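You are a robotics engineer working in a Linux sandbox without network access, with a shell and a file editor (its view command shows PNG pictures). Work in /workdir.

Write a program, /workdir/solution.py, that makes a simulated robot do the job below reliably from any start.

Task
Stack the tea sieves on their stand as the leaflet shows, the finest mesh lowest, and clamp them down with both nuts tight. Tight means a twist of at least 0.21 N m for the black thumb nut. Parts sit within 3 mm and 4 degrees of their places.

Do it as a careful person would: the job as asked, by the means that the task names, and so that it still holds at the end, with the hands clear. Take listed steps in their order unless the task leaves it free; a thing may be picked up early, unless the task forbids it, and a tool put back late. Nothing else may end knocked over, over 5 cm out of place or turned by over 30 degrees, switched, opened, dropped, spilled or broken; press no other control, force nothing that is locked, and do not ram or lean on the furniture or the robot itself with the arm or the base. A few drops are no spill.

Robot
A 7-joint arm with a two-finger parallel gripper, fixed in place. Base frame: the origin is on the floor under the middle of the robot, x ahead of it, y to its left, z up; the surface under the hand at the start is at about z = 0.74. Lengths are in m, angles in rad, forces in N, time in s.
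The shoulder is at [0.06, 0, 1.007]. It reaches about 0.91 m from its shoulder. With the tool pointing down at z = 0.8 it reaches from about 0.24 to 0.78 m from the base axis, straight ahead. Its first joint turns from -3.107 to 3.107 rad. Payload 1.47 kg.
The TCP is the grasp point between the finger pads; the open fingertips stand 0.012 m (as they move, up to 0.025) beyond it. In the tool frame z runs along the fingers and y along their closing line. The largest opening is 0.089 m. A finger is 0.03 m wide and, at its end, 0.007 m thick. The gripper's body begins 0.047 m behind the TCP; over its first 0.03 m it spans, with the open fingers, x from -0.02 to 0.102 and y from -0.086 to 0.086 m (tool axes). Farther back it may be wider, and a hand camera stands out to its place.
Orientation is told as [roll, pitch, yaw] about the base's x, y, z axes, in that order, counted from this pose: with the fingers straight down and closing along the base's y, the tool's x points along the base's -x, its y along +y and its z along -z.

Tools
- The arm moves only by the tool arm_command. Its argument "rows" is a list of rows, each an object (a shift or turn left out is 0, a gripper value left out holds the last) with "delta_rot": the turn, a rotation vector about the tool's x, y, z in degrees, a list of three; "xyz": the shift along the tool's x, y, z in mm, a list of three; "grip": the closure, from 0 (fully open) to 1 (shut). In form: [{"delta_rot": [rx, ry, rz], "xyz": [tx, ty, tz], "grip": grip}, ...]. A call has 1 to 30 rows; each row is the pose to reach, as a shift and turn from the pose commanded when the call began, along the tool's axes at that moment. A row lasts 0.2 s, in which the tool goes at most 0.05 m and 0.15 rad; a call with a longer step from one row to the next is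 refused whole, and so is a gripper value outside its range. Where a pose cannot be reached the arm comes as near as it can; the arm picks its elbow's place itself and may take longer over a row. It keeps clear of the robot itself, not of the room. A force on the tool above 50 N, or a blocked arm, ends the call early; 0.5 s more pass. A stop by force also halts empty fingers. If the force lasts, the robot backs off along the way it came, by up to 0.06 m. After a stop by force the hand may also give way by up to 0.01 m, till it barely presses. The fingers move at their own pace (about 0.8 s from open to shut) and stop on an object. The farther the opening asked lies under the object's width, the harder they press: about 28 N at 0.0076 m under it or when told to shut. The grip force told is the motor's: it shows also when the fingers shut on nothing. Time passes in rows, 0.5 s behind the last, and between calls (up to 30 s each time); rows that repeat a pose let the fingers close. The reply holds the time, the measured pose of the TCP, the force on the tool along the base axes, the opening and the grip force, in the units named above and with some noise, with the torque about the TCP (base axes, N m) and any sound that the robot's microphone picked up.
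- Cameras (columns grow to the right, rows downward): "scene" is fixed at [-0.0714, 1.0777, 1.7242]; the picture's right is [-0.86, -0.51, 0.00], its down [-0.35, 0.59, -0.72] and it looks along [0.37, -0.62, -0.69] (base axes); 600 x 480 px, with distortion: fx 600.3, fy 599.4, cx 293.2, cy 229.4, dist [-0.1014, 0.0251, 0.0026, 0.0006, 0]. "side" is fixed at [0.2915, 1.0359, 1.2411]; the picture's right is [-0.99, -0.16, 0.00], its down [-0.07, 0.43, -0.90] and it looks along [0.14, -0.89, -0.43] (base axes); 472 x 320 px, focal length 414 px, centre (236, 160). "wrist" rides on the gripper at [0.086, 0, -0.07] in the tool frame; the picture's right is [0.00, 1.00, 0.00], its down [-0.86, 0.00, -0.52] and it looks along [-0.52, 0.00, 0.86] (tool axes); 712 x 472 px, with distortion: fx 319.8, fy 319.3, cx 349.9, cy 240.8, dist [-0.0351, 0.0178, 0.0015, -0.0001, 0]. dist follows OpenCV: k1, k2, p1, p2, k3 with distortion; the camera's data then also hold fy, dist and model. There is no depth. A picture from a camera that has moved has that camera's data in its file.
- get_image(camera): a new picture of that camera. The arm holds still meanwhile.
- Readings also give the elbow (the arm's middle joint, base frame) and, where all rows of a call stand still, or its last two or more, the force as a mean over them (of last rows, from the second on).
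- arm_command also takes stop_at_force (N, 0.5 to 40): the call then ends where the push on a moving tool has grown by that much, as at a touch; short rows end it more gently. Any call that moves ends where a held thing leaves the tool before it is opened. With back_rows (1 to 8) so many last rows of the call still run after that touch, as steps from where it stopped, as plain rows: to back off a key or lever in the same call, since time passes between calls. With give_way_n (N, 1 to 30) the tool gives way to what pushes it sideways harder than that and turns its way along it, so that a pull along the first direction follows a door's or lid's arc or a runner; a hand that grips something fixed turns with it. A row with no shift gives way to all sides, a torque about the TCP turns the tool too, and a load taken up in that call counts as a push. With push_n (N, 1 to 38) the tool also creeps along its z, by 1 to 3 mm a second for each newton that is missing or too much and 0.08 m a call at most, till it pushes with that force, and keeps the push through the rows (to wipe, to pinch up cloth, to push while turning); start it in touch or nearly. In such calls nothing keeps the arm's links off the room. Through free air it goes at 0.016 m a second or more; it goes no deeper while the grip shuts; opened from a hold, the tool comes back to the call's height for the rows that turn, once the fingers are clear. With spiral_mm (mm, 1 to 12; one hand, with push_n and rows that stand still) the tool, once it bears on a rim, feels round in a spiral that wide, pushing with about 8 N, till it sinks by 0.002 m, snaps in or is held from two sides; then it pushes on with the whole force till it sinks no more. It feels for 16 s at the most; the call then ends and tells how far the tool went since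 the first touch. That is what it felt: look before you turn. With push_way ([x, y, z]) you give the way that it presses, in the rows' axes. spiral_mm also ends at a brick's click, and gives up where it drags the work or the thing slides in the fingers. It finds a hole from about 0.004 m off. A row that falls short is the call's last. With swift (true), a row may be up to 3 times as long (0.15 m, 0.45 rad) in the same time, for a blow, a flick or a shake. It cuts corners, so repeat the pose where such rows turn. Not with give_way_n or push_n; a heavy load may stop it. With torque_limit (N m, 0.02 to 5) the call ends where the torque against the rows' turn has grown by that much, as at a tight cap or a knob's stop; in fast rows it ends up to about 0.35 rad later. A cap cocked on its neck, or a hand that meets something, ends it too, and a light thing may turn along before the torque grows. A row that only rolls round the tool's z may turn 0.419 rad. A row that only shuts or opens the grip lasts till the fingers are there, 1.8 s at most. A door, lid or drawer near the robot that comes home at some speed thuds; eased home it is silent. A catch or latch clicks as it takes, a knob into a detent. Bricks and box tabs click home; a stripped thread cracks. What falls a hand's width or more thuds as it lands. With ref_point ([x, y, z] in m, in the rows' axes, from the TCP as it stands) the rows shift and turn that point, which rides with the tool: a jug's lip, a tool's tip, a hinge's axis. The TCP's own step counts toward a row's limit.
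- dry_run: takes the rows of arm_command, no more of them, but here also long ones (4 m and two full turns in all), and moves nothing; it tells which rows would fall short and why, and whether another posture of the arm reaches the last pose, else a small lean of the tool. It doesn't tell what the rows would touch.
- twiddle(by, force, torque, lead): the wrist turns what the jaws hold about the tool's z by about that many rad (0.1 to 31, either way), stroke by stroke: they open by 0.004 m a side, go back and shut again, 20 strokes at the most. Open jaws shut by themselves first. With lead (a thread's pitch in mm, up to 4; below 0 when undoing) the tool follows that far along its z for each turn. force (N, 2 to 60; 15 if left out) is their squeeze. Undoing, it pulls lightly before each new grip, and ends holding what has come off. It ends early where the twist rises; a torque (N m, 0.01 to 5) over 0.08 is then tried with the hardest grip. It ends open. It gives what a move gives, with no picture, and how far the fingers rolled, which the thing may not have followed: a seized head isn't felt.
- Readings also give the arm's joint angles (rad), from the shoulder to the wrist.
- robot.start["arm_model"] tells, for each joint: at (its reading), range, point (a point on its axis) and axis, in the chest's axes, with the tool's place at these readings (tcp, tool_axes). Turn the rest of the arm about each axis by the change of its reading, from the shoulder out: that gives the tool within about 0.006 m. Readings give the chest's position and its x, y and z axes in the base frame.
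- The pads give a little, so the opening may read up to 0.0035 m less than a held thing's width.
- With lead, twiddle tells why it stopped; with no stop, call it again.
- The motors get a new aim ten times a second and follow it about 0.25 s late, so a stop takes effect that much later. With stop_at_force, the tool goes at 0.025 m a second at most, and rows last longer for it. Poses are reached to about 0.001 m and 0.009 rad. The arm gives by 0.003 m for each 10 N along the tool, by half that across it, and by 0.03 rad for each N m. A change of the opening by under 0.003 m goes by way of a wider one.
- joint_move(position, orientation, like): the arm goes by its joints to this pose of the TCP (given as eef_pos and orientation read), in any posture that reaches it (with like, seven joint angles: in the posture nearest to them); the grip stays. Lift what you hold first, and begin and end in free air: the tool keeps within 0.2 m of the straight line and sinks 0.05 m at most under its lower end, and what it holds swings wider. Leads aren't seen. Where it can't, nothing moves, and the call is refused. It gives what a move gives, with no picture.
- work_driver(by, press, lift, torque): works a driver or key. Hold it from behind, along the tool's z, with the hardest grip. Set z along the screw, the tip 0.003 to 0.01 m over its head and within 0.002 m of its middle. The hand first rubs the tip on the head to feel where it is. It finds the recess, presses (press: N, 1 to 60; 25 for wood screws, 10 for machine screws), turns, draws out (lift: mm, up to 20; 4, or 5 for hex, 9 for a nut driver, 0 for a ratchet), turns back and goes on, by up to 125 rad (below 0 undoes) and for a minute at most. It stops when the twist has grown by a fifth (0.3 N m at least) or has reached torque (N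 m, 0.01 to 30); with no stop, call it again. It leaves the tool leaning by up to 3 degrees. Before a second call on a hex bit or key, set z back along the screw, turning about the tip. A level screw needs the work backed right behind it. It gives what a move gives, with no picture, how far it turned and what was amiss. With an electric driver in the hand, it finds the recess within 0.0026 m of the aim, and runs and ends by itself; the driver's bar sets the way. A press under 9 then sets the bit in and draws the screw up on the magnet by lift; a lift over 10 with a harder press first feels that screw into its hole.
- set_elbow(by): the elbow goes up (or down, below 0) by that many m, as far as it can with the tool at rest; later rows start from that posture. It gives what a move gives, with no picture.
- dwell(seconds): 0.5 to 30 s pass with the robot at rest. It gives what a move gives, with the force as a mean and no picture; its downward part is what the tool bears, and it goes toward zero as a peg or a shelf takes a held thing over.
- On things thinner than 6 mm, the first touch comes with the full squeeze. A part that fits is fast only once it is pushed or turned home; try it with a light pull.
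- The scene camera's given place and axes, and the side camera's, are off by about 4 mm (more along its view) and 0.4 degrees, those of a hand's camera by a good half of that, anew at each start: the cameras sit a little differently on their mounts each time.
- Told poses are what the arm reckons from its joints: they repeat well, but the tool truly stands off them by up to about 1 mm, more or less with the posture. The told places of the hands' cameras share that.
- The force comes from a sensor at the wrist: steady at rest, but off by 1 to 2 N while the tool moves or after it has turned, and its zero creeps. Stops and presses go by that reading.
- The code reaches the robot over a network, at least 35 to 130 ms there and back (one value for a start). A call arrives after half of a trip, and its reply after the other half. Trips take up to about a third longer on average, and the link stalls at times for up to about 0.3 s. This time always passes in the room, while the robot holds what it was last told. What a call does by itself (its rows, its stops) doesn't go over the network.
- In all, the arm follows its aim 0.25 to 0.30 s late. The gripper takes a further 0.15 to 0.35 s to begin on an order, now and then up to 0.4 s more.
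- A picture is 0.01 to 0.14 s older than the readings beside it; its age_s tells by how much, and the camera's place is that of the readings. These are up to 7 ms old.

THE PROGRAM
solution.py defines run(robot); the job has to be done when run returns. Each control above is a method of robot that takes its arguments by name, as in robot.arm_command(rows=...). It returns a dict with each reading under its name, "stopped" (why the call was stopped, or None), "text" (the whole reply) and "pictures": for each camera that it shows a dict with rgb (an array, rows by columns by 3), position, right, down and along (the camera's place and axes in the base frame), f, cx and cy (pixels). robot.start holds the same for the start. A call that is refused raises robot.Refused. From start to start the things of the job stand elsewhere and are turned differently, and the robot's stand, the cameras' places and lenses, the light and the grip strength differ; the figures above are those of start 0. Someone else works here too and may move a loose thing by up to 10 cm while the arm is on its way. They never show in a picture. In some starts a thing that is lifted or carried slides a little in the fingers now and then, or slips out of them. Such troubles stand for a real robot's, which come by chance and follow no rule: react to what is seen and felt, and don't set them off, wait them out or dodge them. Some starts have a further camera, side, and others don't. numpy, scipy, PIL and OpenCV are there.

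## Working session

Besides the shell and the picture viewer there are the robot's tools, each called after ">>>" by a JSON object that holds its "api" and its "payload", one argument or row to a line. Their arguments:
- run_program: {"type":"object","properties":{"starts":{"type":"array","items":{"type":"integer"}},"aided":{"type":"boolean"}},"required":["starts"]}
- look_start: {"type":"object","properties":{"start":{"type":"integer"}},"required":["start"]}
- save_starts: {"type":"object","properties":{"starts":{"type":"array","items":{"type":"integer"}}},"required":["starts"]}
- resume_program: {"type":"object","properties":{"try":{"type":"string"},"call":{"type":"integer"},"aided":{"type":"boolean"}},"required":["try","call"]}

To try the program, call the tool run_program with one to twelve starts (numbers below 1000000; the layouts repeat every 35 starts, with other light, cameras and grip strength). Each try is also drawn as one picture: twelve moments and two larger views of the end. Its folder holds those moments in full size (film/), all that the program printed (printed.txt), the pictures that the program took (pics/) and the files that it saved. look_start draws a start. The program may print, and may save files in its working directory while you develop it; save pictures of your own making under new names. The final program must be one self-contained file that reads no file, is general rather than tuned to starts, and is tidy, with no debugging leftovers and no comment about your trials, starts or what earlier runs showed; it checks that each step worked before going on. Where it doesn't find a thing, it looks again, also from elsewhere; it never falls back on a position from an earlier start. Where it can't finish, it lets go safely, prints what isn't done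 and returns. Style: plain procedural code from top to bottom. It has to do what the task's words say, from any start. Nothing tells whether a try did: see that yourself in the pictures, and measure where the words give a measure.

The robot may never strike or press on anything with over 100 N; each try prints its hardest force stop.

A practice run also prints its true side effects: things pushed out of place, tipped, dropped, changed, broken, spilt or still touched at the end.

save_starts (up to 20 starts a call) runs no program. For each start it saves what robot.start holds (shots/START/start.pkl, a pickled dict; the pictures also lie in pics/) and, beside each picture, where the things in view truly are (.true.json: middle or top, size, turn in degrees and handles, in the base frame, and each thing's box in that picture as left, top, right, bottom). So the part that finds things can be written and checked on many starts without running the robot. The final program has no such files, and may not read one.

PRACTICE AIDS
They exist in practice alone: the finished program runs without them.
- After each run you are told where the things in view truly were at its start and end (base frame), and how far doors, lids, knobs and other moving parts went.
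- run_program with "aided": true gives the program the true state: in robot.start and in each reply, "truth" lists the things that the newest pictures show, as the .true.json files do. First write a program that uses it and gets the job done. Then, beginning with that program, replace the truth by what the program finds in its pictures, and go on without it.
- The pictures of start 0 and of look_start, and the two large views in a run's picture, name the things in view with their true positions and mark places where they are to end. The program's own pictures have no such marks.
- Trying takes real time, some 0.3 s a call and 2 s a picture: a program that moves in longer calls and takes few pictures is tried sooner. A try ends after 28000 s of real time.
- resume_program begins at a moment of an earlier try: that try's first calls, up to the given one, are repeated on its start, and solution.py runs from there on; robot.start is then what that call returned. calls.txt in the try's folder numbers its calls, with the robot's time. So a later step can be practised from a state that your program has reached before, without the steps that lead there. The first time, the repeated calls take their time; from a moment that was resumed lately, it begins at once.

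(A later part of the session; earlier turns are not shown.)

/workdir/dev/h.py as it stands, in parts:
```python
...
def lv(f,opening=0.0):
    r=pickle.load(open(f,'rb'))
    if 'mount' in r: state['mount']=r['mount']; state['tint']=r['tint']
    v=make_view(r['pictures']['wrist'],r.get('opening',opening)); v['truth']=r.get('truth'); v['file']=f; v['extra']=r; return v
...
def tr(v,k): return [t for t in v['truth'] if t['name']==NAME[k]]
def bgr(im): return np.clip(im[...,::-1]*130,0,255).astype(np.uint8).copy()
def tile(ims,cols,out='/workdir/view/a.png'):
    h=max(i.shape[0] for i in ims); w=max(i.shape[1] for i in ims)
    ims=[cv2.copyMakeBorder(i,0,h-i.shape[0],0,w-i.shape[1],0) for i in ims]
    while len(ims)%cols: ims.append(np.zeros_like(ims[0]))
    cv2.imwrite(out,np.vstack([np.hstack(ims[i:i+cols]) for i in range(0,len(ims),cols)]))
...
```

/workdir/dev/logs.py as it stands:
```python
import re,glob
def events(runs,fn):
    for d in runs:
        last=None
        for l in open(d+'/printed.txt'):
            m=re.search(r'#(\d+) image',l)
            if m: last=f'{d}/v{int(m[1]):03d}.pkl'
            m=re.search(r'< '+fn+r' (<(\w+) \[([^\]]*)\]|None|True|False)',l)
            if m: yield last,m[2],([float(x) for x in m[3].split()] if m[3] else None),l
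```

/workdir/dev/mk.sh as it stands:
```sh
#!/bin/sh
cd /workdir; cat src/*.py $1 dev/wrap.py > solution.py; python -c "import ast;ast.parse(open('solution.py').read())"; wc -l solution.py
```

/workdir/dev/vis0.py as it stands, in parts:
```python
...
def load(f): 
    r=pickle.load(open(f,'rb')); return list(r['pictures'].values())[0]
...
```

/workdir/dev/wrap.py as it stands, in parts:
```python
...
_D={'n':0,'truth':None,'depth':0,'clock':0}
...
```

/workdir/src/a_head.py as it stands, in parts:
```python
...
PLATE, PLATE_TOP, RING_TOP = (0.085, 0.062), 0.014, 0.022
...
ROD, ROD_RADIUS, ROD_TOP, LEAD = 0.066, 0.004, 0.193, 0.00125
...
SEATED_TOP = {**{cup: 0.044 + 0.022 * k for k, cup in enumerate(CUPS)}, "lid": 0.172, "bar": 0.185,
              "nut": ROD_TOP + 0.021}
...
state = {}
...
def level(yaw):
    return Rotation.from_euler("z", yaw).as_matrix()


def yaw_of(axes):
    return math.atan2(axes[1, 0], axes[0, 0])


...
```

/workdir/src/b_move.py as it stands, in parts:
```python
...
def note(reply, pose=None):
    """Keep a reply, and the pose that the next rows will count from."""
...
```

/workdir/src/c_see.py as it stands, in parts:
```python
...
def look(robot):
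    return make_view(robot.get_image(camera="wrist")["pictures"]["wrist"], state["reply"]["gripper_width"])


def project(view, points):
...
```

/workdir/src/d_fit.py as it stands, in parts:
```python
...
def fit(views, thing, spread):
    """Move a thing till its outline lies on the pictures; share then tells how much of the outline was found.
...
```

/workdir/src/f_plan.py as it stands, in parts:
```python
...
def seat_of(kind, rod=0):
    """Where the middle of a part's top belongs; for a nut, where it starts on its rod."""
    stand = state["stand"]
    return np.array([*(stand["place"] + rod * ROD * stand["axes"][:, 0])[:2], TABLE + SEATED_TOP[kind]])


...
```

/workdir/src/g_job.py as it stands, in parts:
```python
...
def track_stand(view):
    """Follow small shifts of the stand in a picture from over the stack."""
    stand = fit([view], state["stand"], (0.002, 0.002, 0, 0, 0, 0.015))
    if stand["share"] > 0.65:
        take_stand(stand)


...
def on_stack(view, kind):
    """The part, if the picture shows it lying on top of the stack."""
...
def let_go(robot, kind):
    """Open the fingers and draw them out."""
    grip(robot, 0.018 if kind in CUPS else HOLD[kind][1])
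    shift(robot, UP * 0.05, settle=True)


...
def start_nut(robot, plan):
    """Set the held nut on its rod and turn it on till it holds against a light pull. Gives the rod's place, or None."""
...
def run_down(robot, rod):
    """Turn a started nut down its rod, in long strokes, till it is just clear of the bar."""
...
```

```bash
cd /workdir; cat runs/020_start0/printed.txt | cut -c1-200 | grep -v "^ *$"
```

```text
> calibrate 
  #1 t=672.7 arm_c 1  pos=[0.4226 0.0341 1.0621] w=0.0888 F=[-0.4 -0.3 -0.1] Mz=-0.030 j7=-1.946  
  #2 image
< calibrate True  cpu=0.1
#3 t=675.0 arm_c 1  pos=[0.4226 0.0341 1.0621] w=0.0000 F=[-0.4 -0.2 -0.5] Mz=-0.020 j7=-1.946  
#4 t=676.6 joint 0  pos=[ 0.3783 -0.199   1.0021] w=0.0000 F=[-0.1 -0.2 -0.1] Mz=0.000 j7=-1.984  
#5 image
#6 image
TRUTH [([0.363, -0.174, 0.75], -42.0, 180, [0.74, 0.761])] [-0.49 -0.26 -0.25  2.22  0.31  1.31 -1.98] [0.0301, 0.0009, 1.3029] [0.04, -0.03, 0.0]
#7 t=678.3 arm_c 4  pos=[ 0.3784 -0.1982  1.0595] w=0.0000 F=[ 0.2  0.1 -0.2] Mz=0.000 j7=-1.688  
#8 t=679.4 joint 0  pos=[ 0.3592 -0.1897  1.0604] w=0.0000 F=[-0.1  0.   0.1] Mz=0.000 j7=-1.855  
#9 t=681.4 arm_c 7  pos=[ 0.3593 -0.1893  0.8254] w=0.0444 F=[-0.4  0.   0. ] Mz=0.000 j7=-1.854  
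#10 image
TRUTH [([0.363, -0.174, 0.75], -42.0, 180, [0.74, 0.761])] [-0.49 -0.13 -0.08  2.65 -0.02  0.62 -1.85] [0.0699, -0.01, 1.3041] [0.01, -0.05, 0.0]
#11 t=682.3 arm_c 1  pos=[ 0.3635 -0.1707  0.7913] w=0.0444 F=[0.  0.3 0.1] Mz=0.000 j7=-1.868  
#12 t=684.4 arm_c 7 {'stop_at_force': 5} pos=[ 0.3639 -0.1697  0.7651] w=0.0444 F=[ 0.  -0.1 -0.1] Mz=0.000 j7=-1.876  
#13 t=686.3 arm_c 1  pos=[ 0.3638 -0.1697  0.7653] w=0.0268 F=[ 0.   0.  -0.1] Mz=0.010 j7=-1.876  
#14 t=689.2 arm_c 11  pos=[ 0.5096 -0.2172  0.8052] w=0.0268 F=[ 0.1  0.3 -0.3] Mz=0.000 j7=-1.576  
#15 image
TRUTH [([0.508, -0.221, 0.79], -55.0, 180, [0.78, 0.801])] [-0.45  0.33  0.    2.12  0.    0.68 -1.58] [0.19, -0.0631, 1.267] [-0.04, 0.02, 0.0]
#16 t=692.3 arm_c 12  pos=[ 0.51   -0.2168  0.7775] w=0.0268 F=[-0.2 -0.7 -1.1] Mz=0.030 j7=-2.546  
#17 image
TRUTH [([0.516, -0.205, 0.77], -33.0, 104, [0.749, 0.792])] [-1.14  0.93  0.3   1.68  0.88  1.45 -2.55] [0.1842, -0.2349, 1.1419] [0.13, -0.05, 0.03]
#18 t=693.9 arm_c 13 {'stop_at_force': 3} pos=[ 0.5103 -0.2172  0.7736] w=0.0268 F=[-0.3 -0.2  0.1] Mz=-0.010 j7=-2.548 STOP stopped in row 4: the force on the tool changed by as much as was asked; th
True
#19 image
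TRUTH [([0.516, -0.205, 0.766], -33.0, 104, [0.745, 0.788])] [-1.14  0.94  0.3   1.68  0.88  1.44 -2.55] [0.185, -0.236, 1.1392] [-0.03, 0.01, -0.01]
#20 t=695.6 arm_c 1  pos=[ 0.5103 -0.2173  0.7736] w=0.0500 F=[-0.3 -0.2  0. ] Mz=-0.020 j7=-2.548  
#21 image
TRUTH [([0.504, -0.241, 0.75], 18.0, 0, [0.74, 0.761])] [-1.14  0.94  0.3   1.68  0.88  1.44 -2.55] [0.185, -0.236, 1.1392] [0.0, -0.01, -0.02]
#22 t=699.0 arm_c 13  pos=[ 0.5015 -0.2357  0.8255] w=0.0500 F=[0.6 1.1 0.5] Mz=0.000 j7=-1.593  
#23 image
TRUTH [([0.504, -0.241, 0.75], 18.0, 0, [0.74, 0.761])] [-0.54  0.3   0.05  2.1  -0.03  0.74 -1.59] [0.1779, -0.0671, 1.2719] [-0.17, 0.09, 0.0]
#24 t=699.9 arm_c 1  pos=[ 0.5092 -0.2314  0.7936] w=0.0500 F=[0.3 0.7 1.2] Mz=0.010 j7=-1.573  
#25 t=702.1 arm_c 7 {'stop_at_force': 5} pos=[ 0.5084 -0.2312  0.767 ] w=0.0500 F=[ 0.1  0.1 -0.1] Mz=0.000 j7=-1.569  
#26 t=703.6 arm_c 1  pos=[ 0.5086 -0.2313  0.7674] w=0.0272 F=[-0.1 -0.1  0.2] Mz=0.000 j7=-1.569  
#27 image
TRUTH [([0.503, -0.243, 0.751], 7.0, 0, [0.74, 0.761])] [-0.52  0.43  0.05  2.1  -0.04  0.61 -1.57] [0.208, -0.0831, 1.2508] [0.02, -0.01, 0.0]
#28 t=704.5 arm_c 1  pos=[ 0.5089 -0.2315  0.7871] w=0.0272 F=[-0.4 -0.1 -0.4] Mz=0.000 j7=-1.573  
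#29 t=707.6 arm_c 12  pos=[ 0.5099 -0.2173  0.778 ] w=0.0272 F=[-0.2 -0.9 -1.2] Mz=0.030 j7=-2.508  
#30 image
TRUTH [([0.516, -0.205, 0.761], -17.0, 76, [0.739, 0.782])] [-1.23  0.95  0.41  1.69  0.81  1.4  -2.51] [0.1691, -0.2439, 1.1381] [0.16, -0.07, 0.03]
#31 t=709.2 arm_c 13 {'stop_at_force': 3} pos=[ 0.5099 -0.2172  0.7734] w=0.0272 F=[-0.2  0.3  0.4] Mz=-0.030 j7=-2.513 STOP stopped in row 4: the force on the tool changed by as much as was asked; th
True
#32 image
TRUTH [([0.516, -0.205, 0.756], -17.0, 76, [0.735, 0.778])] [-1.23  0.96  0.4   1.69  0.81  1.39 -2.51] [0.1699, -0.2449, 1.1349] [-0.05, 0.02, -0.03]
#33 t=710.8 arm_c 1  pos=[ 0.51   -0.2172  0.7734] w=0.0500 F=[0.  0.1 0.2] Mz=0.000 j7=-2.513  
#34 image
TRUTH [([0.522, -0.214, 0.753], -26.0, 90, [0.74, 0.767])] [-1.23  0.96  0.4   1.69  0.81  1.39 -2.51] [0.1699, -0.2449, 1.1349] [-0.03, 0.0, 0.0]
#35 t=714.1 arm_c 13  pos=[ 0.5016 -0.2351  0.826 ] w=0.0500 F=[0.3 1.  0.9] Mz=0.000 j7=-1.56  
#36 image
TRUTH [([0.522, -0.214, 0.753], -26.0, 90, [0.74, 0.767])] [-0.64  0.3   0.15  2.11 -0.07  0.74 -1.56] [0.173, -0.0739, 1.272] [-0.15, 0.04, 0.0]
END clock 714.1
```

```bash
cd /workdir; cat > dev/t30.py <<'E'
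from h import *
ims=[]
for f in sys.argv[2:]:
    f,k,r=f.split(':'); r=int(r)
    v=lv(f); im=bgr(v['img'])
    t=[t for t in tr(v,k) if t['centre'][2]<0.9][0]; print(f,t['centre'],t['yaw'],t['tilt'],v['position']); u=project(v,np.array([t['centre']]))[0].astype(int)
    im=cv2.copyMakeBorder(im,r,r,r,r,0)[u[1]:u[1]+2*r,u[0]:u[0]+2*r]; im=cv2.resize(im,(400,400),interpolation=cv2.INTER_CUBIC)
    ims.append(im)
tile(ims,int(sys.argv[1]))
E
python dev/t30.py 4 runs/020_start0/v010.pkl:nut:70 runs/020_start0/v036.pkl:nut:70 runs/020_start0/v034.pkl:nut:90 runs/020_start0/v017.pkl:nut:90 runs/020_start0/v030.pkl:nut:90 runs/019_start14/v011.pkl:bar:230 runs/019_start14/v019.pkl:bar:230 runs/018_start6/v170.pkl:bar:90
```

```text
runs/020_start0/v010.pkl [0.363, -0.174, 0.75] -42.0 180 [ 0.3793 -0.1056  0.8978]
runs/020_start0/v036.pkl [0.522, -0.214, 0.753] -26.0 90 [ 0.5369 -0.1569  0.8984]
runs/020_start0/v034.pkl [0.522, -0.214, 0.753] -26.0 90 [ 0.4865 -0.2605  0.8751]
runs/020_start0/v017.pkl [0.516, -0.205, 0.77] -33.0 104 [ 0.4867 -0.261   0.879 ]
runs/020_start0/v030.pkl [0.516, -0.205, 0.761] -17.0 76 [ 0.4862 -0.2609  0.8795]
runs/019_start14/v011.pkl [0.483, 0.302, 0.754] -54.0 180 [0.5333 0.2329 0.9001]
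runs/019_start14/v019.pkl [0.524, 0.245, 0.839] 126.0 73 [0.4745 0.3139 0.991 ]
runs/018_start6/v170.pkl [0.263, 0.344, 0.751] -67.0 90 [-0.0015  0.5468  1.193 ]
```

View /workdir/view/a.png

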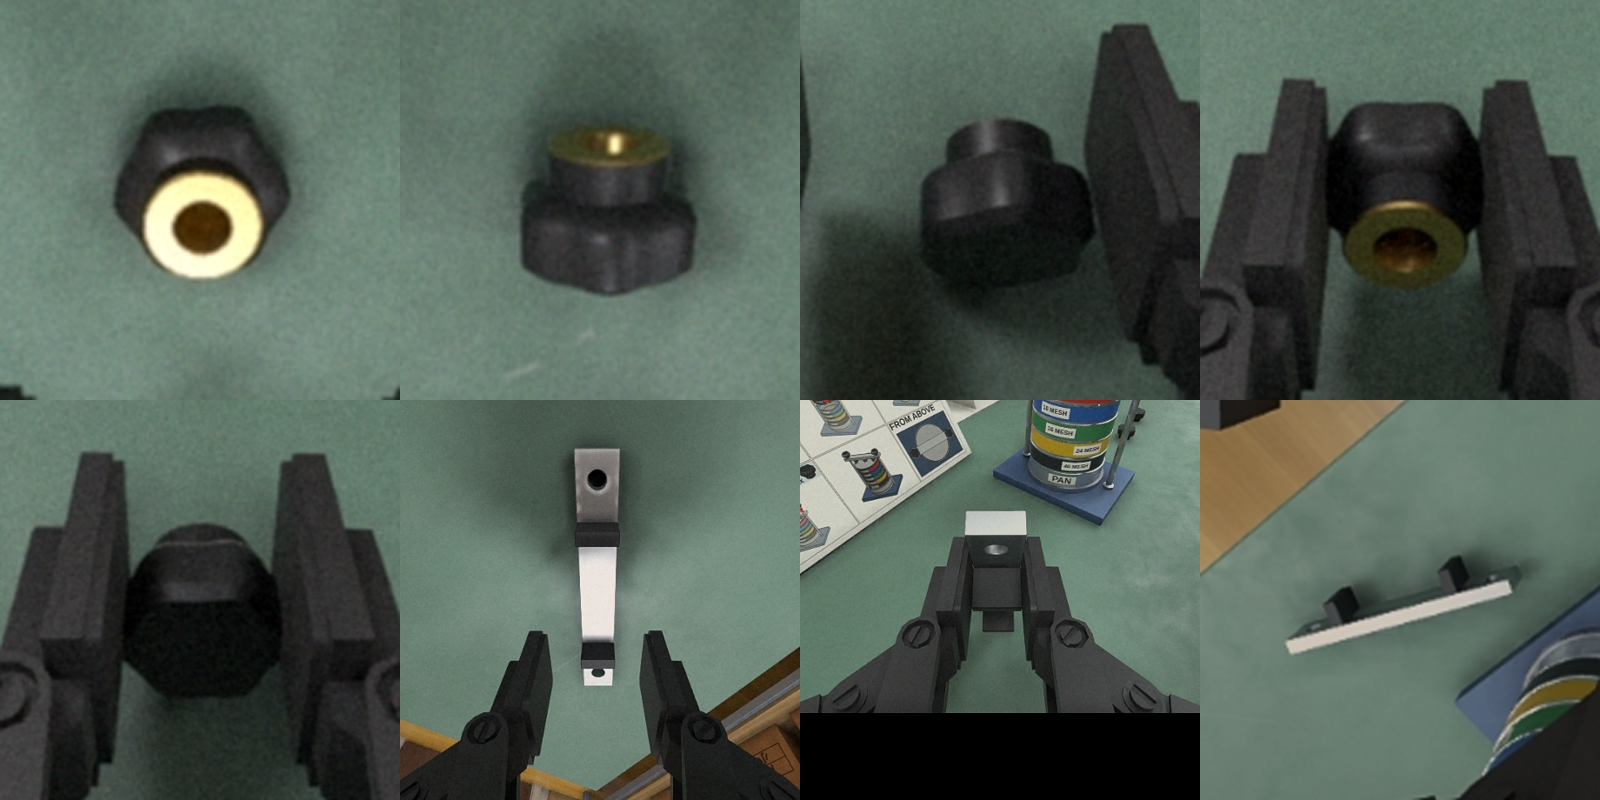

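```bash
cd /workdir; cat > dev/t31.py <<'E'
from h import *
from logs import events
import re
runs=sorted(glob.glob(sys.argv[1]))
for d in runs:
    out=[]; 
    ev=list(events([d],'on_stack'))
    for f,k,p,l in ev:
        if k is None: continue
        v=lv(f); r=v['extra']; state['stand']=r['stand']; state['stack']=SEATED_TOP[k]-0.022 if k!='bar' else .172; state['done']=[]; state['nuts']={}
        state['stack']=min(SEATED_TOP[k],.172)
        track_stand(v); t=on_stack(v,k)
        if not t: continue
        flat=fit([v],dict(t,axes=level(yaw_of(t['axes']))),(0.001,0.001,0.002,0,0,0))
        fix=fit([v],dict(t,place=seat_of(k),axes=level(yaw_of(t['axes']))),(0.002,0.002,0,0,0,0))
        S=np.array(tr(v,'stand')[0]['centre']); T=np.array(tr(v,k)[0]['centre']); R=state['stand']['axes']
        if R[:,0]@v['tool'][1][:,0]<0: R=R@level(np.pi)
        f2=lambda x:'%4.1f,%4.1f'%tuple((x@R)[:2]*1000)
        out.append(f"{k[:3]} true {f2(T-S)} flat {f2(flat['place']-seat_of(k))} dz {1000*(flat['place']-seat_of(k))[2]:4.1f} fix {f2(fix['place']-seat_of(k))} | part err {f2(fix['place']-T)} stand err {f2(state['stand']['place']-S)}")
    print(d); print('\n'.join(out))
E
python dev/t31.py 'runs/018_start[24589]'
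```

```text
runs/018_start2
pan true  1.4,-0.0 flat  1.0, 0.3 dz  0.9 fix  0.8,-0.3 | part err  0.7,-0.3 stand err  1.4, 0.0
bla true  0.0, 0.0 flat  0.4, 0.7 dz -0.4 fix  0.5, 0.6 | part err  0.2, 1.8 stand err -0.4, 1.2
yel true  0.7, 0.7 flat  0.3, 0.8 dz  0.0 fix  0.3, 0.8 | part err -0.9, 1.4 stand err -0.5, 1.3
gre true  0.7, 0.7 flat  0.7, 0.4 dz -0.0 fix  0.7, 0.4 | part err -0.7, 1.0 stand err -0.7, 1.3
blu true  0.0, 1.4 flat  0.4, 1.0 dz -0.0 fix  0.5, 1.0 | part err -0.3, 0.9 stand err -0.8, 1.3
red true  1.4, 1.4 flat  0.7, 0.5 dz -0.0 fix  0.7, 0.6 | part err  0.8,-0.6 stand err  1.5, 0.2
lid true  2.1, 2.1 flat  0.8, 1.2 dz  0.1 fix  0.8, 1.2 | part err  0.0,-0.2 stand err  1.3, 0.8
bar true  0.7,-0.7 flat  0.2,-0.9 dz -1.0 fix  0.2,-0.8 | part err  0.8, 0.4 stand err  1.3, 0.5
runs/018_start4
pan true -0.8,-0.6 flat -0.1,-0.1 dz  0.1 fix -0.1,-0.1 | part err -0.3, 0.6 stand err -1.0, 0.1
bla true -0.6, 0.8 flat -0.9, 0.9 dz -0.6 fix -0.6, 0.5 | part err -1.1, 0.0 stand err -1.2, 0.3
yel true -0.6, 0.8 flat -0.4, 0.8 dz -0.6 fix -0.1, 0.3 | part err -0.2, 0.1 stand err -0.7, 0.5
gre true  2.2, 0.5 flat  1.0,-0.6 dz -1.5 fix  1.6, 0.6 | part err  1.2, 1.0 stand err  1.8, 0.9
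blu true  0.0, 0.0 flat  0.3, 0.2 dz -0.7 fix  0.6,-0.3 | part err -0.5, 0.6 stand err -1.1, 0.9
red true  0.0, 0.0 flat  0.5, 0.3 dz -0.7 fix  0.8,-0.2 | part err -0.0, 0.2 stand err -0.8, 0.4
lid true  0.2, 2.8 flat  0.4, 2.5 dz -0.5 fix  0.5, 2.4 | part err -0.5, 0.1 stand err -0.8, 0.5
lid true -0.2,-2.8 flat -1.9,-2.9 dz -0.4 fix -1.7,-2.9 | part err  0.9, 0.9 stand err  2.4, 1.0
lid true  0.6,-0.8 flat  0.3, 0.0 dz -0.5 fix  0.4,-0.0 | part err  0.5, 0.2 stand err  0.8,-0.5
bar true -1.4, 0.1 flat -0.1, 0.4 dz  1.2 fix -0.1, 0.5 | part err -0.8, 0.3 stand err -2.0,-0.1
runs/018_start5
pan true  0.7,-0.7 flat  1.1,-0.1 dz  0.5 fix  0.9,-0.3 | part err  1.2,-0.3 stand err  1.0,-0.6
bla true  0.7, 0.7 flat  0.3, 0.7 dz -0.3 fix  0.4, 0.6 | part err -0.3, 0.8 stand err -0.1, 1.0
yel true  0.7, 0.7 flat  0.4, 0.7 dz -0.2 fix  0.5, 0.5 | part err -0.0, 1.1 stand err  0.1, 1.3
gre true  0.7, 0.7 flat  0.4, 0.9 dz -0.1 fix  0.4, 0.8 | part err  0.1, 1.2 stand err  0.3, 1.1
blu true -0.1, 1.4 flat  0.1, 0.9 dz -0.3 fix  0.2, 0.7 | part err  0.1, 0.4 stand err -0.2, 1.1
red true  1.4, 0.1 flat  0.7,-0.4 dz -0.2 fix  0.7,-0.3 | part err  0.2,-0.6 stand err  0.9,-0.2
lid true  1.3, 1.5 flat  0.6, 0.9 dz -0.3 fix  0.6, 0.8 | part err  0.4,-0.6 stand err  1.0, 0.0
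bar true  0.1,-1.4 flat -0.6,-1.8 dz -4.2 fix -0.2,-1.5 | part err  1.0,-0.1 stand err  1.3,-0.1
runs/018_start8
pan true  0.0, 0.0 flat  0.2,-0.4 dz  0.4 fix  0.1,-0.7 | part err  0.8,-0.2 stand err  0.7, 0.5
bla true  1.4,-0.3 flat  0.3, 0.0 dz -0.7 fix  0.6,-0.4 | part err  0.6,-0.6 stand err  1.4,-0.5
yel true -0.6, 0.8 flat -0.5,-0.1 dz -0.5 fix -0.3, 0.2 | part err  0.8,-0.0 stand err  0.6, 0.6
gre true  1.1,-1.7 flat  0.7,-0.5 dz -0.7 fix  1.0,-0.9 | part err  1.2, 0.1 stand err  1.4,-0.6
blu true  2.0,-1.1 flat  1.5,-0.6 dz -0.8 fix  1.8,-1.1 | part err  0.5,-0.2 stand err  0.6,-0.2
red true -0.6, 0.8 flat -0.6,-0.3 dz -0.3 fix -0.5,-0.1 | part err  0.7,-0.2 stand err  0.6, 0.8
lid true -0.3, 2.2 flat -0.5, 1.8 dz -0.3 fix -0.4, 1.8 | part err  0.4, 0.5 stand err  0.5, 0.9
bar true -0.8,-0.6 flat -1.2,-0.2 dz -1.2 fix -1.1,-0.1 | part err  0.8, 1.2 stand err  1.1, 0.8
runs/018_start9
pan true -0.7,-0.7 flat -1.1, 0.6 dz -0.3 fix -1.0, 0.3 | part err  0.5, 0.3 stand err  0.8,-0.7
bla true  1.4, 0.0 flat  0.7,-0.7 dz  0.2 fix  0.6,-0.8 | part err  0.2,-0.8 stand err  1.0, 0.0
yel true  1.4,-1.4 flat  0.7,-1.6 dz  0.6 fix  0.5,-1.9 | part err -0.3,-0.4 stand err  0.7, 0.1
gre true  1.4,-1.4 flat  0.6, 1.7 dz -3.0 fix -2.0, 2.3 | part err -2.4, 2.3 stand err  1.0,-1.4
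gre true  1.4,-1.4 flat  2.0,-0.0 dz -0.4 fix  2.4,-0.4 | part err  2.0,-0.3 stand err  1.0,-1.4
gre true  0.7,-0.7 flat -0.4, 0.6 dz -0.7 fix -0.1, 0.1 | part err  0.2,-0.3 stand err  1.0,-1.1
blu true  0.7, 0.7 flat -0.2, 2.2 dz -0.4 fix -0.1, 1.9 | part err  0.4,-0.3 stand err  1.2,-1.5
red true  0.7,-0.7 flat  0.4,-0.9 dz  0.7 fix  0.2,-1.2 | part err  0.2,-0.6 stand err  0.7,-0.0
lid true  1.4, 1.4 flat  0.3, 1.7 dz  0.5 fix  0.2, 1.7 | part err -0.2, 0.4 stand err  1.1, 0.0
bar true -1.4,-0.0 flat  0.9,-0.4 dz  0.4 fix  0.8,-0.3 | part err  1.4,-0.8 stand err -0.8,-0.5
```

```bash
cd /workdir; cat > dev/t32.py <<'E'
import sys,glob,pickle,numpy as np
N=['sieve pan']+[c+' test sieve' for c in 'black yellow green blue red'.split()]+['sieve lid','clamp bar']
for d in sys.argv[1:]:
    last=None; print(d)
    for f in sorted(glob.glob(d+'/v*.pkl')):
        T={t['name']:t for t in pickle.load(open(f,'rb'))['truth'] or []}
        if 'sieve stand' not in T: continue
        S=np.array(T['sieve stand']['centre'])
        s=' '.join(('%2.0f,%2.0f'%tuple((np.array(T[n]['centre'])-S)[:2]*1000) if n in T and np.linalg.norm((np.array(T[n]['centre'])-S)[:2])<0.01 else '     ')+' |' for n in N)+f" {S[:2]} {T['sieve stand']['yaw']}"
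        if s!=last: print(f[-8:-4],s)
        last=s
E
python dev/t32.py runs/018_start4 | tail -22; grep -A70 -m1 "> stack  lid" runs/018_start4/printed.txt | grep -E "#.*pos|in_hand" | cut -c1-200 | sed -n 8,40p
```

```text
runs/018_start4
v003       |       |       |       |       |       |       |       | [0.38  0.351] -40.0
v032  0, 0 |       |       |       |       |       |       |       | [0.38  0.351] -40.0
v037 -1, 0 |       |       |       |       |       |       |       | [0.38  0.351] -40.0
v048 -1, 0 |  0, 1 |       |       |       |       |       |       | [0.38  0.351] -40.0
v064 -1, 0 |  0, 1 |  0, 1 |       |       |       |       |       | [0.38  0.351] -40.0
v080 -1, 0 |  0, 1 |  0, 1 |  0, 1 |       |       |       |       | [0.38  0.351] -40.0
v085 -1, 0 |  0, 1 | -1, 1 | -2, 1 |       |       |       |       | [0.38  0.351] -40.0
v113 -1, 0 |  0, 1 | -1, 1 | -2, 1 | -2, 0 |       |       |       | [0.38  0.351] -40.0
v118 -1, 0 |  0, 1 | -1, 1 | -1, 1 |  0, 0 |       |       |       | [0.38  0.351] -40.0
v129 -1, 0 |  0, 1 | -1, 1 | -1, 1 |  0, 0 |  0, 1 |       |       | [0.38  0.351] -40.0
v134 -1, 0 |  0, 1 | -1, 1 | -1, 1 |  0, 0 |  0, 0 |       |       | [0.38  0.351] -40.0
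v145 -1, 0 |  0, 1 | -1, 1 | -1, 1 |  0, 0 |  0, 0 | -1, 2 |       | [0.38  0.351] -40.0
v150 -1, 0 |  0, 1 | -1, 1 | -1, 1 |  0, 0 |  1, 1 |  2, 2 |       | [0.38  0.351] -40.0
v159 -1, 0 |  0, 1 | -1, 1 | -1, 1 |  0, 1 |  1, 1 |  2, 1 |       | [0.38  0.351] -40.0
v164 -1, 0 |  0, 1 | -1, 1 | -1, 1 |  0, 1 |  1, 1 |  0, 1 |       | [0.38  0.351] -40.0
v181 -1, 0 |  0, 1 | -1, 1 | -1, 1 |  0, 1 |  1, 1 |  0, 1 | -1, 2 | [0.38  0.351] -40.0
v186 -1, 0 |  0, 1 | -1, 1 | -1, 1 |  0, 1 |  1, 1 |  0, 1 | -1, 1 | [0.38  0.351] -40.0
v237 -1, 1 |  0, 0 |  1, 1 |  2, 0 |  2, 0 |  3, 0 |  2, 0 |  1, 0 | [0.38  0.351] -40.0
    < in_hand <lid [-0.0009  0.      0.0091] yaw=0.0 tilt=0.3 sh=0.78> world=[0.2656 0.2197 0.8062] TRUE [[0.266, 0.219, 0.793] yaw=70.0 tilt=0] STAND [[0.38, 0.351, 0.836] yaw=-40.0 tilt=0] cpu=0.0
    #144 t=196.2 arm_c 8  pos=[0.3794 0.352  0.9426] w=0.0195 F=[ 0.1 -0.3 -1.8] Mz=0.000 j7=1.524  
    < in_hand <lid [-0.0013 -0.0001  0.0101] yaw=0.0 tilt=0.9 sh=0.76> world=[0.3785 0.3534 0.9327] TRUE [[0.379, 0.353, 0.921] yaw=70.0 tilt=0] STAND [[0.38, 0.351, 0.836] yaw=-40.0 tilt=0] cpu=0.0
    #146 t=197.3 arm_c 2  pos=[0.3811 0.3506 0.931 ] w=0.0195 F=[ 0.1 -0.3 -1.7] Mz=0.000 j7=1.515  
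    #147 t=199.4 arm_c 7 {'stop_at_force': 5} pos=[0.3814 0.3514 0.9223] w=0.0195 F=[0.4 0.7 1.6] Mz=0.010 j7=1.513  
  #148 t=200.6 arm_c 1  pos=[0.3813 0.3502 0.9208] w=0.0395 F=[-1.  -0.7  1.6] Mz=0.000 j7=1.51  
  #149 t=201.8 arm_c 3  pos=[0.3809 0.3506 0.9705] w=0.0395 F=[-0.1 -0.1 -0.4] Mz=-0.010 j7=1.525  
    #151 t=203.0 arm_c 2  pos=[0.3809 0.3509 1.0599] w=0.0395 F=[ 0.2  0.3 -0.5] Mz=0.000 j7=1.536  
    #152 t=207.3 joint 0  pos=[0.3966 0.3398 1.06  ] w=0.0395 F=[ 0.6 -1.9 -3.7] Mz=-0.010 j7=-1.604  
    #153 t=208.5 arm_c 3  pos=[0.3972 0.3399 0.9805] w=0.0395 F=[ 0.3 -1.7 -3.5] Mz=0.000 j7=-1.606  
    #155 t=209.4 arm_c 1  pos=[0.382  0.3526 0.9478] w=0.0395 F=[ 0.7 -1.2 -4. ] Mz=-0.010 j7=-1.607  
    #156 t=211.4 arm_c 7 {'stop_at_force': 6} pos=[0.381  0.3529 0.9209] w=0.0395 F=[-0.2 -0.5  0. ] Mz=0.010 j7=-1.611  
    #157 t=212.8 arm_c 1  pos=[0.3809 0.3531 0.922 ] w=0.0195 F=[-0.4 -0.5  2.5] Mz=0.030 j7=-1.611  
    #158 t=213.8 arm_c 2  pos=[0.3809 0.3525 0.9326] w=0.0195 F=[ 0.  -0.3 -0.9] Mz=0.000 j7=-1.609  
    < in_hand <lid [-0.0011  0.0001  0.0096] yaw=0.0 tilt=1.2 sh=1.00> world=[0.3816 0.3524 0.9227] TRUE [[0.382, 0.352, 0.911] yaw=70.0 tilt=0] STAND [[0.38, 0.351, 0.836] yaw=-40.0 tilt=0] cpu=0.0
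    #160 t=215.0 arm_c 2  pos=[0.3789 0.3521 0.9307] w=0.0195 F=[-0.1 -0.3 -1.1] Mz=0.000 j7=-1.592  
    #161 t=217.5 arm_c 7 {'stop_at_force': 5} pos=[0.3792 0.3526 0.9223] w=0.0195 F=[-0.1 -0.4  1. ] Mz=0.000 j7=-1.593 STOP stopped in row 7: the force on the tool changed by as much as was asked; th
  #162 t=218.8 arm_c 1  pos=[0.3792 0.3526 0.9223] w=0.0395 F=[-0.2 -0.1  0.3] Mz=0.000 j7=-1.593  
  #163 t=219.9 arm_c 3  pos=[0.3781 0.3529 0.9722] w=0.0395 F=[-0.1 -0.3  0.1] Mz=0.000 j7=-1.588  
  #165 t=221.1 arm_c 2  pos=[0.379  0.3521 1.06  ] w=0.0395 F=[ 0.1 -0.2  0.1] Mz=-0.010 j7=-1.599  
  #166 t=222.6 joint 0  pos=[0.3847 0.3222 1.0599] w=0.0395 F=[-0.2  0.5  1.8] Mz=-0.010 j7=-0.951  
  #167 t=223.8 arm_c 3  pos=[0.3848 0.3215 0.9848] w=0.0000 F=[0.  0.7 1.9] Mz=0.000 j7=-0.953  
  #169 t=227.1 arm_c 13  pos=[0.4104 0.3519 0.9847] w=0.0000 F=[ 0.2 -1.6 -2.1] Mz=0.000 j7=-2.353  
```

```bash
cd /workdir; awk '/#197 /,/#237 /' runs/018_start4/printed.txt | grep -E "#.*pos|>" | cut -c1-150; for s in 2 8 9 10 11 13; do python dev/t32.py runs/018_start$s | tail -2; done
```

```text
    #197 t=271.2 arm_c 1  pos=[0.7307 0.1499 0.7969] w=0.0437 F=[-0.3 -1.8 -2.9] Mz=0.000 j7=-1.854  
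    #198 t=274.0 arm_c 7 {'stop_at_force': 6} pos=[0.7297 0.1495 0.7705] w=0.0437 F=[0.1 0.  0.2] Mz=0.000 j7=-1.852  
    #199 t=275.4 arm_c 1  pos=[0.7297 0.1499 0.7697] w=0.0268 F=[0.3 0.3 0.5] Mz=0.000 j7=-1.852  
  < pick_up <plan nut side=0 grasp=[ 0.7297  0.1497  0.7695 -1.8639] over=[ 0.4286  0.31    0.9785 -1.6   ] cost=0.41>  cpu=0.5
  > carry  <plan nut side=0 grasp=[ 0.7297  0.1497  0.7695 -1.8639] over=[ 0.4286  0.31    0.9785 -1.6   ] cost=0.41>
    #200 t=278.4 arm_c 12  pos=[0.316  0.176  0.8118] w=0.0268 F=[ 0.6 -0.1 -0.8] Mz=0.000 j7=-1.773  
    < in_hand <nut [0.     0.     0.0085] yaw=0.0 tilt=0.0 sh=-1.00> world=[0.3159 0.1765 0.8031] TRUE [[0.56, -0.049, 0.75] yaw=-163.0 tilt=0] [[0.31
    #202 t=280.9 arm_c 9  pos=[0.4289 0.3105 0.9782] w=0.0268 F=[ 0.3  0.  -0.6] Mz=0.000 j7=-1.592  
  > start_nut  <plan nut side=0 grasp=[ 0.7297  0.1497  0.7695 -1.8639] over=[ 0.4286  0.31    0.9785 -1.6   ] cost=0.41>
    #203 t=281.7 arm_c 1  pos=[0.429  0.3102 0.9743] w=0.0268 F=[ 0.5 -0.2 -0.7] Mz=0.000 j7=-1.592  
    #204 t=284.8 arm_c 14 {'stop_at_force': 4} pos=[0.4293 0.3093 0.9613] w=0.0268 F=[ 0.5 -1.9  0.6] Mz=-0.020 j7=-1.59 STOP stopped in row 12: the f
    #205 t=287.8 arm_c 11 {'push_n': 5} pos=[0.4295 0.3083 0.9603] w=0.0268 F=[ 0.9 -3.7  2. ] Mz=0.020 j7=2.595  
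    #206 t=289.4 arm_c 7 {'stop_at_force': 5} pos=[0.4295 0.3083 0.9603] w=0.0268 F=[-0.1 -2.8  0.4] Mz=-0.010 j7=2.595 STOP stopped in row 6: the for
  > run_down  -1
    #207 t=290.6 arm_c 1  pos=[0.4284 0.3105 0.9604] w=0.0439 F=[-0.1 -0.4 -0.3] Mz=0.000 j7=2.601  
    #208 t=293.9 arm_c 13  pos=[0.4292 0.31   0.9602] w=0.0439 F=[ 0.2 -2.3 -4.7] Mz=0.010 j7=-2.642  
    #209 t=294.6 arm_c 1  pos=[0.4292 0.3091 0.9604] w=0.0439 F=[ 0.1 -2.4 -4.5] Mz=0.020 j7=-2.641  
    #210 t=296.1 arm_c 1  pos=[0.4292 0.3088 0.9604] w=0.0268 F=[ 0.3 -3.4 -4.2] Mz=0.020 j7=-2.641  
    #211 t=299.5 arm_c 14 {'torque_limit': 0.2} pos=[0.4294 0.3085 0.9594] w=0.0268 F=[-0.4  1.7  3.8] Mz=0.010 j7=2.707  
    #212 t=300.7 arm_c 1  pos=[0.4298 0.3086 0.9611] w=0.0439 F=[-0.5  2.1  3.4] Mz=-0.010 j7=2.707  
    #213 t=303.9 arm_c 13  pos=[0.4298 0.3086 0.9611] w=0.0439 F=[-0.2 -0.1  0. ] Mz=-0.010 j7=-2.531  
    #214 t=304.7 arm_c 1  pos=[0.4298 0.3088 0.96  ] w=0.0439 F=[0.1 0.  0. ] Mz=0.000 j7=-2.525  
    #215 t=306.7 arm_c 1  pos=[0.4298 0.3088 0.96  ] w=0.0268 F=[0.  0.3 0. ] Mz=-0.020 j7=-2.525  
    #216 t=310.0 arm_c 13 {'torque_limit': 0.2} pos=[0.4297 0.3089 0.9589] w=0.0268 F=[-0.2  1.8  3.5] Mz=0.030 j7=2.709  
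    #217 t=311.4 arm_c 1  pos=[0.4298 0.3089 0.96  ] w=0.0439 F=[-0.5  1.7  3.2] Mz=-0.010 j7=2.709  
    #218 t=314.6 arm_c 13  pos=[0.4296 0.3089 0.9599] w=0.0439 F=[ 0.2  0.  -0.4] Mz=-0.010 j7=-2.527  
    #219 t=315.4 arm_c 1  pos=[0.4291 0.3092 0.9587] w=0.0439 F=[-0.2 -0.2  0. ] Mz=0.000 j7=-2.522  
    #220 t=317.4 arm_c 1  pos=[0.4292 0.3089 0.9587] w=0.0268 F=[-0.1 -1.3  0.2] Mz=0.000 j7=-2.522  
    #221 t=320.6 arm_c 13 {'torque_limit': 0.2} pos=[0.4294 0.3084 0.9577] w=0.0268 F=[-0.5  2.   3.4] Mz=-0.020 j7=2.714  
    #222 t=321.8 arm_c 1  pos=[0.4292 0.3085 0.9588] w=0.0439 F=[-0.3  2.   3.2] Mz=-0.010 j7=2.714  
    #223 t=325.0 arm_c 13  pos=[0.4292 0.309  0.959 ] w=0.0439 F=[0.  0.2 0.3] Mz=-0.010 j7=-2.525  
    #224 t=325.8 arm_c 1  pos=[0.4294 0.3086 0.9575] w=0.0439 F=[-0.2  0.2 -0.1] Mz=-0.010 j7=-2.52  
    #225 t=327.2 arm_c 1  pos=[0.4294 0.3087 0.9575] w=0.0268 F=[-0.4  0.3 -0.1] Mz=-0.010 j7=-2.52  
    #226 t=330.4 arm_c 13 {'torque_limit': 0.2} pos=[0.4295 0.3085 0.9564] w=0.0268 F=[0.1 2.5 3.3] Mz=-0.030 j7=2.709  
    #227 t=331.6 arm_c 1  pos=[0.4294 0.3084 0.9578] w=0.0439 F=[-0.3  2.1  3.7] Mz=0.000 j7=2.709  
    #228 t=334.8 arm_c 13  pos=[0.429  0.3084 0.9578] w=0.0439 F=[ 0.1 -0.1 -0.1] Mz=-0.010 j7=-2.524  
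    #229 t=335.6 arm_c 1  pos=[0.4289 0.3083 0.9566] w=0.0439 F=[ 0.1  0.1 -0.2] Mz=0.000 j7=-2.519  
    #230 t=337.0 arm_c 1  pos=[0.4288 0.3088 0.9566] w=0.0268 F=[-2.5 -0.4  1. ] Mz=-0.020 j7=-2.519  
    #231 t=340.2 arm_c 13 {'torque_limit': 0.2} pos=[0.4297 0.3084 0.9554] w=0.0268 F=[-0.6 -0.6  4.3] Mz=0.020 j7=2.433  
  #232 t=341.4 arm_c 1  pos=[0.4296 0.3094 0.9567] w=0.0439 F=[0.1 1.8 4.3] Mz=-0.010 j7=2.435  
  #233 t=342.6 arm_c 3  pos=[0.4296 0.3086 1.0074] w=0.0439 F=[-0.1  1.9  4.4] Mz=-0.010 j7=2.424  
> screw_on  1
  > gauge_stand 
    #234 t=343.6 arm_c 2  pos=[0.4299 0.3088 1.0602] w=0.0439 F=[0.2 2.1 4.2] Mz=0.000 j7=2.423  
    #235 t=348.2 joint 0  pos=[0.383  0.3229 1.0606] w=0.0439 F=[0.1 2.2 4. ] Mz=-0.010 j7=-0.958  
    #236 t=350.0 arm_c 3  pos=[0.3835 0.3229 0.9853] w=0.0000 F=[-0.1  2.4  4.1] Mz=0.000 j7=-0.958  
v159  0, 0 |  0, 0 |  1, 0 |  0, 0 | -1, 0 | -2, 0 | -3, 0 |  0, 1 | [0.527 0.343] -45.0
v210  0, 0 |  0, 0 |  1, 0 |  0, 0 | -1, 0 | -2, 0 | -2, 0 |  0, 0 | [0.527 0.343] -45.0
v209  0,-1 |  1,-1 |  0,-1 |  0,-2 |  0,-2 | -1,-2 | -1,-2 |  1, 0 | [0.451 0.376] -34.0
v260  0,-1 |  1,-1 |  0,-1 |  1,-2 |  0,-2 | -1,-2 | -1,-2 |  1,-1 | [0.451 0.376] -34.0
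v175 -1, 0 | -1, 0 | -1,-1 |  0,-1 |  0, 0 | -1, 0 | -2, 0 | -1, 1 | [0.527 0.414] -45.0
v226 -1, 0 | -1, 0 | -1,-1 |  0, 0 |  0, 0 | -1, 0 | -2, 0 |  0,-1 | [0.527 0.414] -45.0
v155 -1, 0 |  0, 0 |  0,-1 |  0,-1 |  0,-1 | -1,-1 | -2,-1 | -1, 1 | [0.456 0.414] -45.0
v206 -1,-1 |  0, 0 |  0,-1 |  0,-1 |  0,-1 | -1,-1 | -2,-1 |  1,-1 | [0.456 0.414] -45.0
v162  0, 0 |  1, 0 |  1,-1 |  1, 0 |  1, 0 |  0, 0 | -1,-1 |  1, 0 | [0.292 0.472] -45.0
v218  0, 0 |  1, 0 |  2, 0 |  2, 0 |  1, 1 |  0, 0 | -1,-1 |  0,-1 | [0.292 0.472] -45.0
v164  0,-1 |  0,-1 |  0,-1 |  0,-2 | -1,-2 | -1,-1 | -1, 0 | -1, 0 | [0.463 0.424] -43.0
v220  0,-1 |  1, 0 |  0, 0 |  0, 1 | -1, 2 | -1, 2 |  0, 2 |  1,-1 | [0.463 0.424] -43.0
```

```bash
cd /workdir; cat > dev/exp4.py <<'E'
_N=['sieve pan']+[c+' test sieve' for c in 'black yellow green blue red'.split()]+['sieve lid','clamp bar']
def show(robot,tag):
    look(robot); T={t['name']:t for t in _D['truth']}; S=np.array(T['sieve stand']['centre'])
    print('TRUTH',tag,' '.join(('%2.0f,%2.0f'%tuple((np.array(T[n]['centre'])-S)[:2]*1000) if n in T else '     ')+' |' for n in _N),S,T['sieve stand']['yaw'],T['sieve stand']['tilt'],T['sieve stand']['foot_top_z'],[t['centre'] for t in _D['truth'] if 'nut' in t['name'] and t['centre'][2]>.9],state['reply']['eef_pos'],state['reply']['ft_force'])
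_twist,_grip=twist,grip
def twist(robot,*a,**k):
    r=_twist(robot,*a,**k); show(robot,'twist'); return r
def grip(robot,o):
    r=_grip(robot,o); show(robot,'grip%d'%(o>0)); return r
def run(robot):
    state.clear(); state.update(mount=np.zeros(3), parts=[], done=[], nuts={}, stack=RING_TOP)
    note(robot.start); show(robot,'start')
    r=np.array([0.4286,0.31]); state['stand']=dict(kind='stand',place=np.array([0.38,0.351,0.933]),axes=level(np.radians(-40)))
    state['stand']['place'][:2]=r-ROD*state['stand']['axes'][:2,0]
    state['nuts'][1]=start_nut(robot,dict(heading=yaw_of(state['axes']),rod=1)); show(robot,'started')
    run_down(robot,1); let_go(robot,'nut')
E
dev/mk.sh dev/exp4.py
```

```text
1213 solution.py
```

>>> {"api": "resume_program", "payload": {
  "try": "runs/018_start4",
  "call": 202,
  "aided": true
}}

```text
start 4: the program ran to its end; ended at 344 s after 55 calls; force stops 0; side effects: none; picture: runs/021_start4/film.png
truly, at the start (base frame, m): sieve stand middle [0.38, 0.351, 0.836], turned -40.0 degrees; sieve pan middle [0.597, 0.109, 0.754], turned 141.0 degrees; black test sieve middle [0.185, 0.29, 0.754], turned 168.0 degrees; yellow test sieve middle [0.436, 0.147, 0.754], turned 135.0 degrees; green test sieve middle [0.192, 0.619, 0.754], turned 107.0 degrees; blue test sieve middle [0.582, 0.308, 0.754], turned 114.0 degrees; red test sieve middle [0.271, 0.495, 0.754], turned -133.0 degrees; sieve lid middle [0.075, 0.513, 0.752], turned 116.0 degrees; clamp bar middle [0.303, 0.195, 0.754], turned 85.0 degrees; black thumb nut middle [0.56, -0.049, 0.75], turned -163.0 degrees; black thumb nut middle [0.731, 0.149, 0.75], turned -1.0 degrees
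truly, at the end (base frame, m): sieve stand middle [0.379, 0.351, 0.836], turned -40.0 degrees; sieve pan middle [0.379, 0.351, 0.77], turned -175.0 degrees; black test sieve middle [0.379, 0.352, 0.792], turned 137.0 degrees; yellow test sieve middle [0.379, 0.352, 0.814], turned -179.0 degrees; green test sieve middle [0.379, 0.352, 0.836], turned 64.0 degrees; blue test sieve middle [0.38, 0.352, 0.858], turned 129.0 degrees; red test sieve middle [0.381, 0.352, 0.88], turned 92.0 degrees; sieve lid middle [0.38, 0.352, 0.9], turned 70.0 degrees; clamp bar middle [0.379, 0.352, 0.911], turned 140.0 degrees; black thumb nut middle [0.56, -0.049, 0.75], turned -163.0 degrees; black thumb nut middle [0.43, 0.308, 0.936], turned 81.0 degrees; sieve leaflet middle [0.4, 0.719, 0.873], turned -55.0 degrees
```

```bash
cd /workdir; grep TRUTH runs/021_start4/printed.txt | cut -c7-230
```

```text
start -1, 0 |  0, 1 | -1, 1 | -1, 1 |  0, 1 |  1, 1 |  0, 1 | -1, 1 | [0.38  0.351 0.836] -40.0 0 [0.74, 0.933] [[0.429, 0.31, 0.959]] [0.4289, 0.3105, 0.9783] [0.3, 0.0, -0.6]
twist -1, 0 | -1, 1 | -1, 1 | -1, 1 |  0, 1 |  1, 1 |  0, 1 | -1, 1 | [0.38  0.351 0.836] -40.0 0 [0.74, 0.933] [[0.43, 0.309, 0.941]] [0.4292, 0.3083, 0.9604] [1.7, -1.2, 3.1]
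started  0, 0 |  0, 1 |  0, 1 |  0, 1 |  1, 1 |  2, 1 |  1, 1 |  0, 1 | [0.379 0.351 0.836] -40.0 0 [0.74, 0.933] [[0.43, 0.309, 0.941]] [0.4292, 0.3083, 0.9604] [1.1, -0.3, 0.2]
grip1  0, 0 |  0, 1 |  0, 1 |  0, 1 |  1, 1 |  2, 1 |  1, 1 |  0, 1 | [0.379 0.351 0.836] -40.0 0 [0.74, 0.933] [[0.43, 0.309, 0.941]] [0.4284, 0.3092, 0.9605] [0.2, -0.3, 0.1]
twist  0, 0 |  0, 1 |  0, 1 |  0, 1 |  1, 1 |  2, 1 |  1, 1 |  0, 1 | [0.379 0.351 0.836] -40.0 0 [0.74, 0.933] [[0.43, 0.309, 0.941]] [0.4287, 0.3096, 0.9604] [0.4, -2.7, -4.2]
grip0  0, 0 |  0, 1 |  0, 1 |  0, 1 |  1, 1 |  2, 1 |  1, 1 |  0, 1 | [0.379 0.351 0.836] -40.0 0 [0.74, 0.933] [[0.43, 0.309, 0.941]] [0.4288, 0.3086, 0.9606] [0.6, -1.4, -3.9]
twist  0, 0 |  0, 1 |  0, 1 |  0, 1 |  1, 1 |  2, 1 |  1, 1 |  0, 1 | [0.379 0.351 0.836] -40.0 0 [0.74, 0.933] [[0.43, 0.309, 0.94]] [0.429, 0.3078, 0.9594] [0.2, 2.4, 3.7]
grip1  0, 0 |  0, 1 |  0, 1 |  0, 1 |  1, 1 |  2, 1 |  1, 1 |  0, 1 | [0.379 0.351 0.836] -40.0 0 [0.74, 0.933] [[0.43, 0.309, 0.94]] [0.4291, 0.3081, 0.9605] [-0.6, 2.1, 3.6]
twist  0, 0 |  0, 1 |  0, 1 |  0, 1 |  1, 1 |  2, 1 |  1, 1 |  0, 1 | [0.379 0.351 0.836] -40.0 0 [0.74, 0.933] [[0.43, 0.309, 0.94]] [0.4291, 0.3084, 0.9604] [0.1, -0.1, 0.3]
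grip0  0, 0 |  0, 1 |  0, 1 |  0, 1 |  1, 1 |  2, 1 |  1, 1 |  0, 1 | [0.379 0.351 0.836] -40.0 0 [0.74, 0.933] [[0.43, 0.309, 0.94]] [0.4289, 0.3085, 0.9595] [-0.2, 1.0, -0.1]
twist  0, 0 |  0, 1 |  0, 1 |  0, 1 |  1, 1 |  2, 1 |  1, 1 |  0, 1 | [0.379 0.351 0.836] -40.0 0 [0.74, 0.933] [[0.43, 0.309, 0.939]] [0.4292, 0.3083, 0.9585] [0.3, 2.6, 3.9]
grip1  0, 0 |  0, 1 |  0, 1 |  0, 1 |  1, 1 |  2, 1 |  1, 1 |  0, 1 | [0.379 0.351 0.836] -40.0 0 [0.74, 0.933] [[0.43, 0.309, 0.939]] [0.4292, 0.3083, 0.9593] [-0.1, 1.7, 3.7]
twist  0, 0 |  0, 1 |  0, 1 |  0, 1 |  1, 1 |  2, 1 |  1, 1 |  0, 1 | [0.379 0.351 0.836] -40.0 0 [0.74, 0.933] [[0.43, 0.309, 0.939]] [0.4287, 0.3082, 0.9594] [0.1, 0.1, 0.2]
grip0  0, 0 |  0, 1 |  0, 1 |  0, 1 |  1, 1 |  2, 1 |  1, 1 |  0, 1 | [0.379 0.351 0.836] -40.0 0 [0.74, 0.933] [[0.43, 0.308, 0.939]] [0.4288, 0.3087, 0.9584] [0.1, 2.3, 0.5]
twist  0, 0 |  0, 1 |  0, 1 |  0, 1 |  1, 1 |  2, 1 |  1, 1 |  0, 1 | [0.379 0.351 0.836] -40.0 0 [0.74, 0.933] [[0.43, 0.308, 0.938]] [0.4289, 0.3081, 0.9573] [-0.2, 3.3, 3.2]
grip1  0, 0 |  0, 1 |  0, 1 |  0, 1 |  1, 1 |  2, 1 |  1, 1 |  0, 1 | [0.379 0.351 0.836] -40.0 0 [0.74, 0.933] [[0.43, 0.308, 0.938]] [0.429, 0.3082, 0.9586] [-0.2, 2.1, 3.1]
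twist  0, 0 |  0, 1 |  0, 1 |  0, 1 |  1, 1 |  2, 1 |  1, 1 |  0, 1 | [0.379 0.351 0.836] -40.0 0 [0.74, 0.933] [[0.43, 0.308, 0.938]] [0.4289, 0.3083, 0.9587] [-0.3, 0.1, -0.7]
grip0  0, 0 |  0, 1 |  0, 1 |  0, 1 |  1, 1 |  2, 1 |  1, 1 |  0, 1 | [0.379 0.351 0.836] -40.0 0 [0.74, 0.933] [[0.43, 0.308, 0.938]] [0.4291, 0.3086, 0.9576] [0.0, 2.5, -0.6]
twist  0, 0 |  0, 1 |  0, 1 |  0, 1 |  1, 1 |  2, 1 |  1, 1 |  0, 1 | [0.379 0.351 0.836] -40.0 0 [0.74, 0.933] [[0.43, 0.308, 0.937]] [0.4291, 0.3087, 0.9564] [1.3, 5.4, 4.0]
grip1  0, 0 |  0, 1 |  0, 1 |  0, 1 |  1, 1 |  2, 1 |  1, 1 |  0, 1 | [0.379 0.351 0.836] -40.0 0 [0.74, 0.933] [[0.43, 0.308, 0.937]] [0.4285, 0.3077, 0.9578] [0.1, 1.9, 4.2]
twist  0, 0 |  0, 1 |  0, 1 |  0, 1 |  1, 1 |  2, 1 |  1, 1 |  0, 1 | [0.379 0.351 0.836] -40.0 0 [0.74, 0.933] [[0.43, 0.308, 0.937]] [0.4286, 0.3079, 0.958] [0.6, 0.0, 0.3]
grip0  0, 0 |  0, 1 |  0, 1 |  0, 1 |  1, 1 |  2, 1 |  1, 1 |  0, 1 | [0.379 0.351 0.836] -40.0 0 [0.74, 0.933] [[0.43, 0.308, 0.937]] [0.4283, 0.3084, 0.9566] [0.1, 1.9, 0.3]
twist  0, 0 |  0, 1 |  0, 1 |  0, 1 |  1, 1 |  2, 1 |  1, 1 |  0, 1 | [0.379 0.351 0.836] -40.0 0 [0.74, 0.933] [[0.43, 0.308, 0.936]] [0.4291, 0.3076, 0.9558] [2.9, 3.5, 4.5]
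grip1  0, 0 |  0, 1 |  0, 1 |  0, 1 |  1, 1 |  2, 1 |  1, 1 |  0, 1 | [0.379 0.351 0.836] -40.0 0 [0.74, 0.933] [[0.43, 0.308, 0.936]] [0.4291, 0.308, 0.9569] [-0.3, 2.1, 4.4]
```

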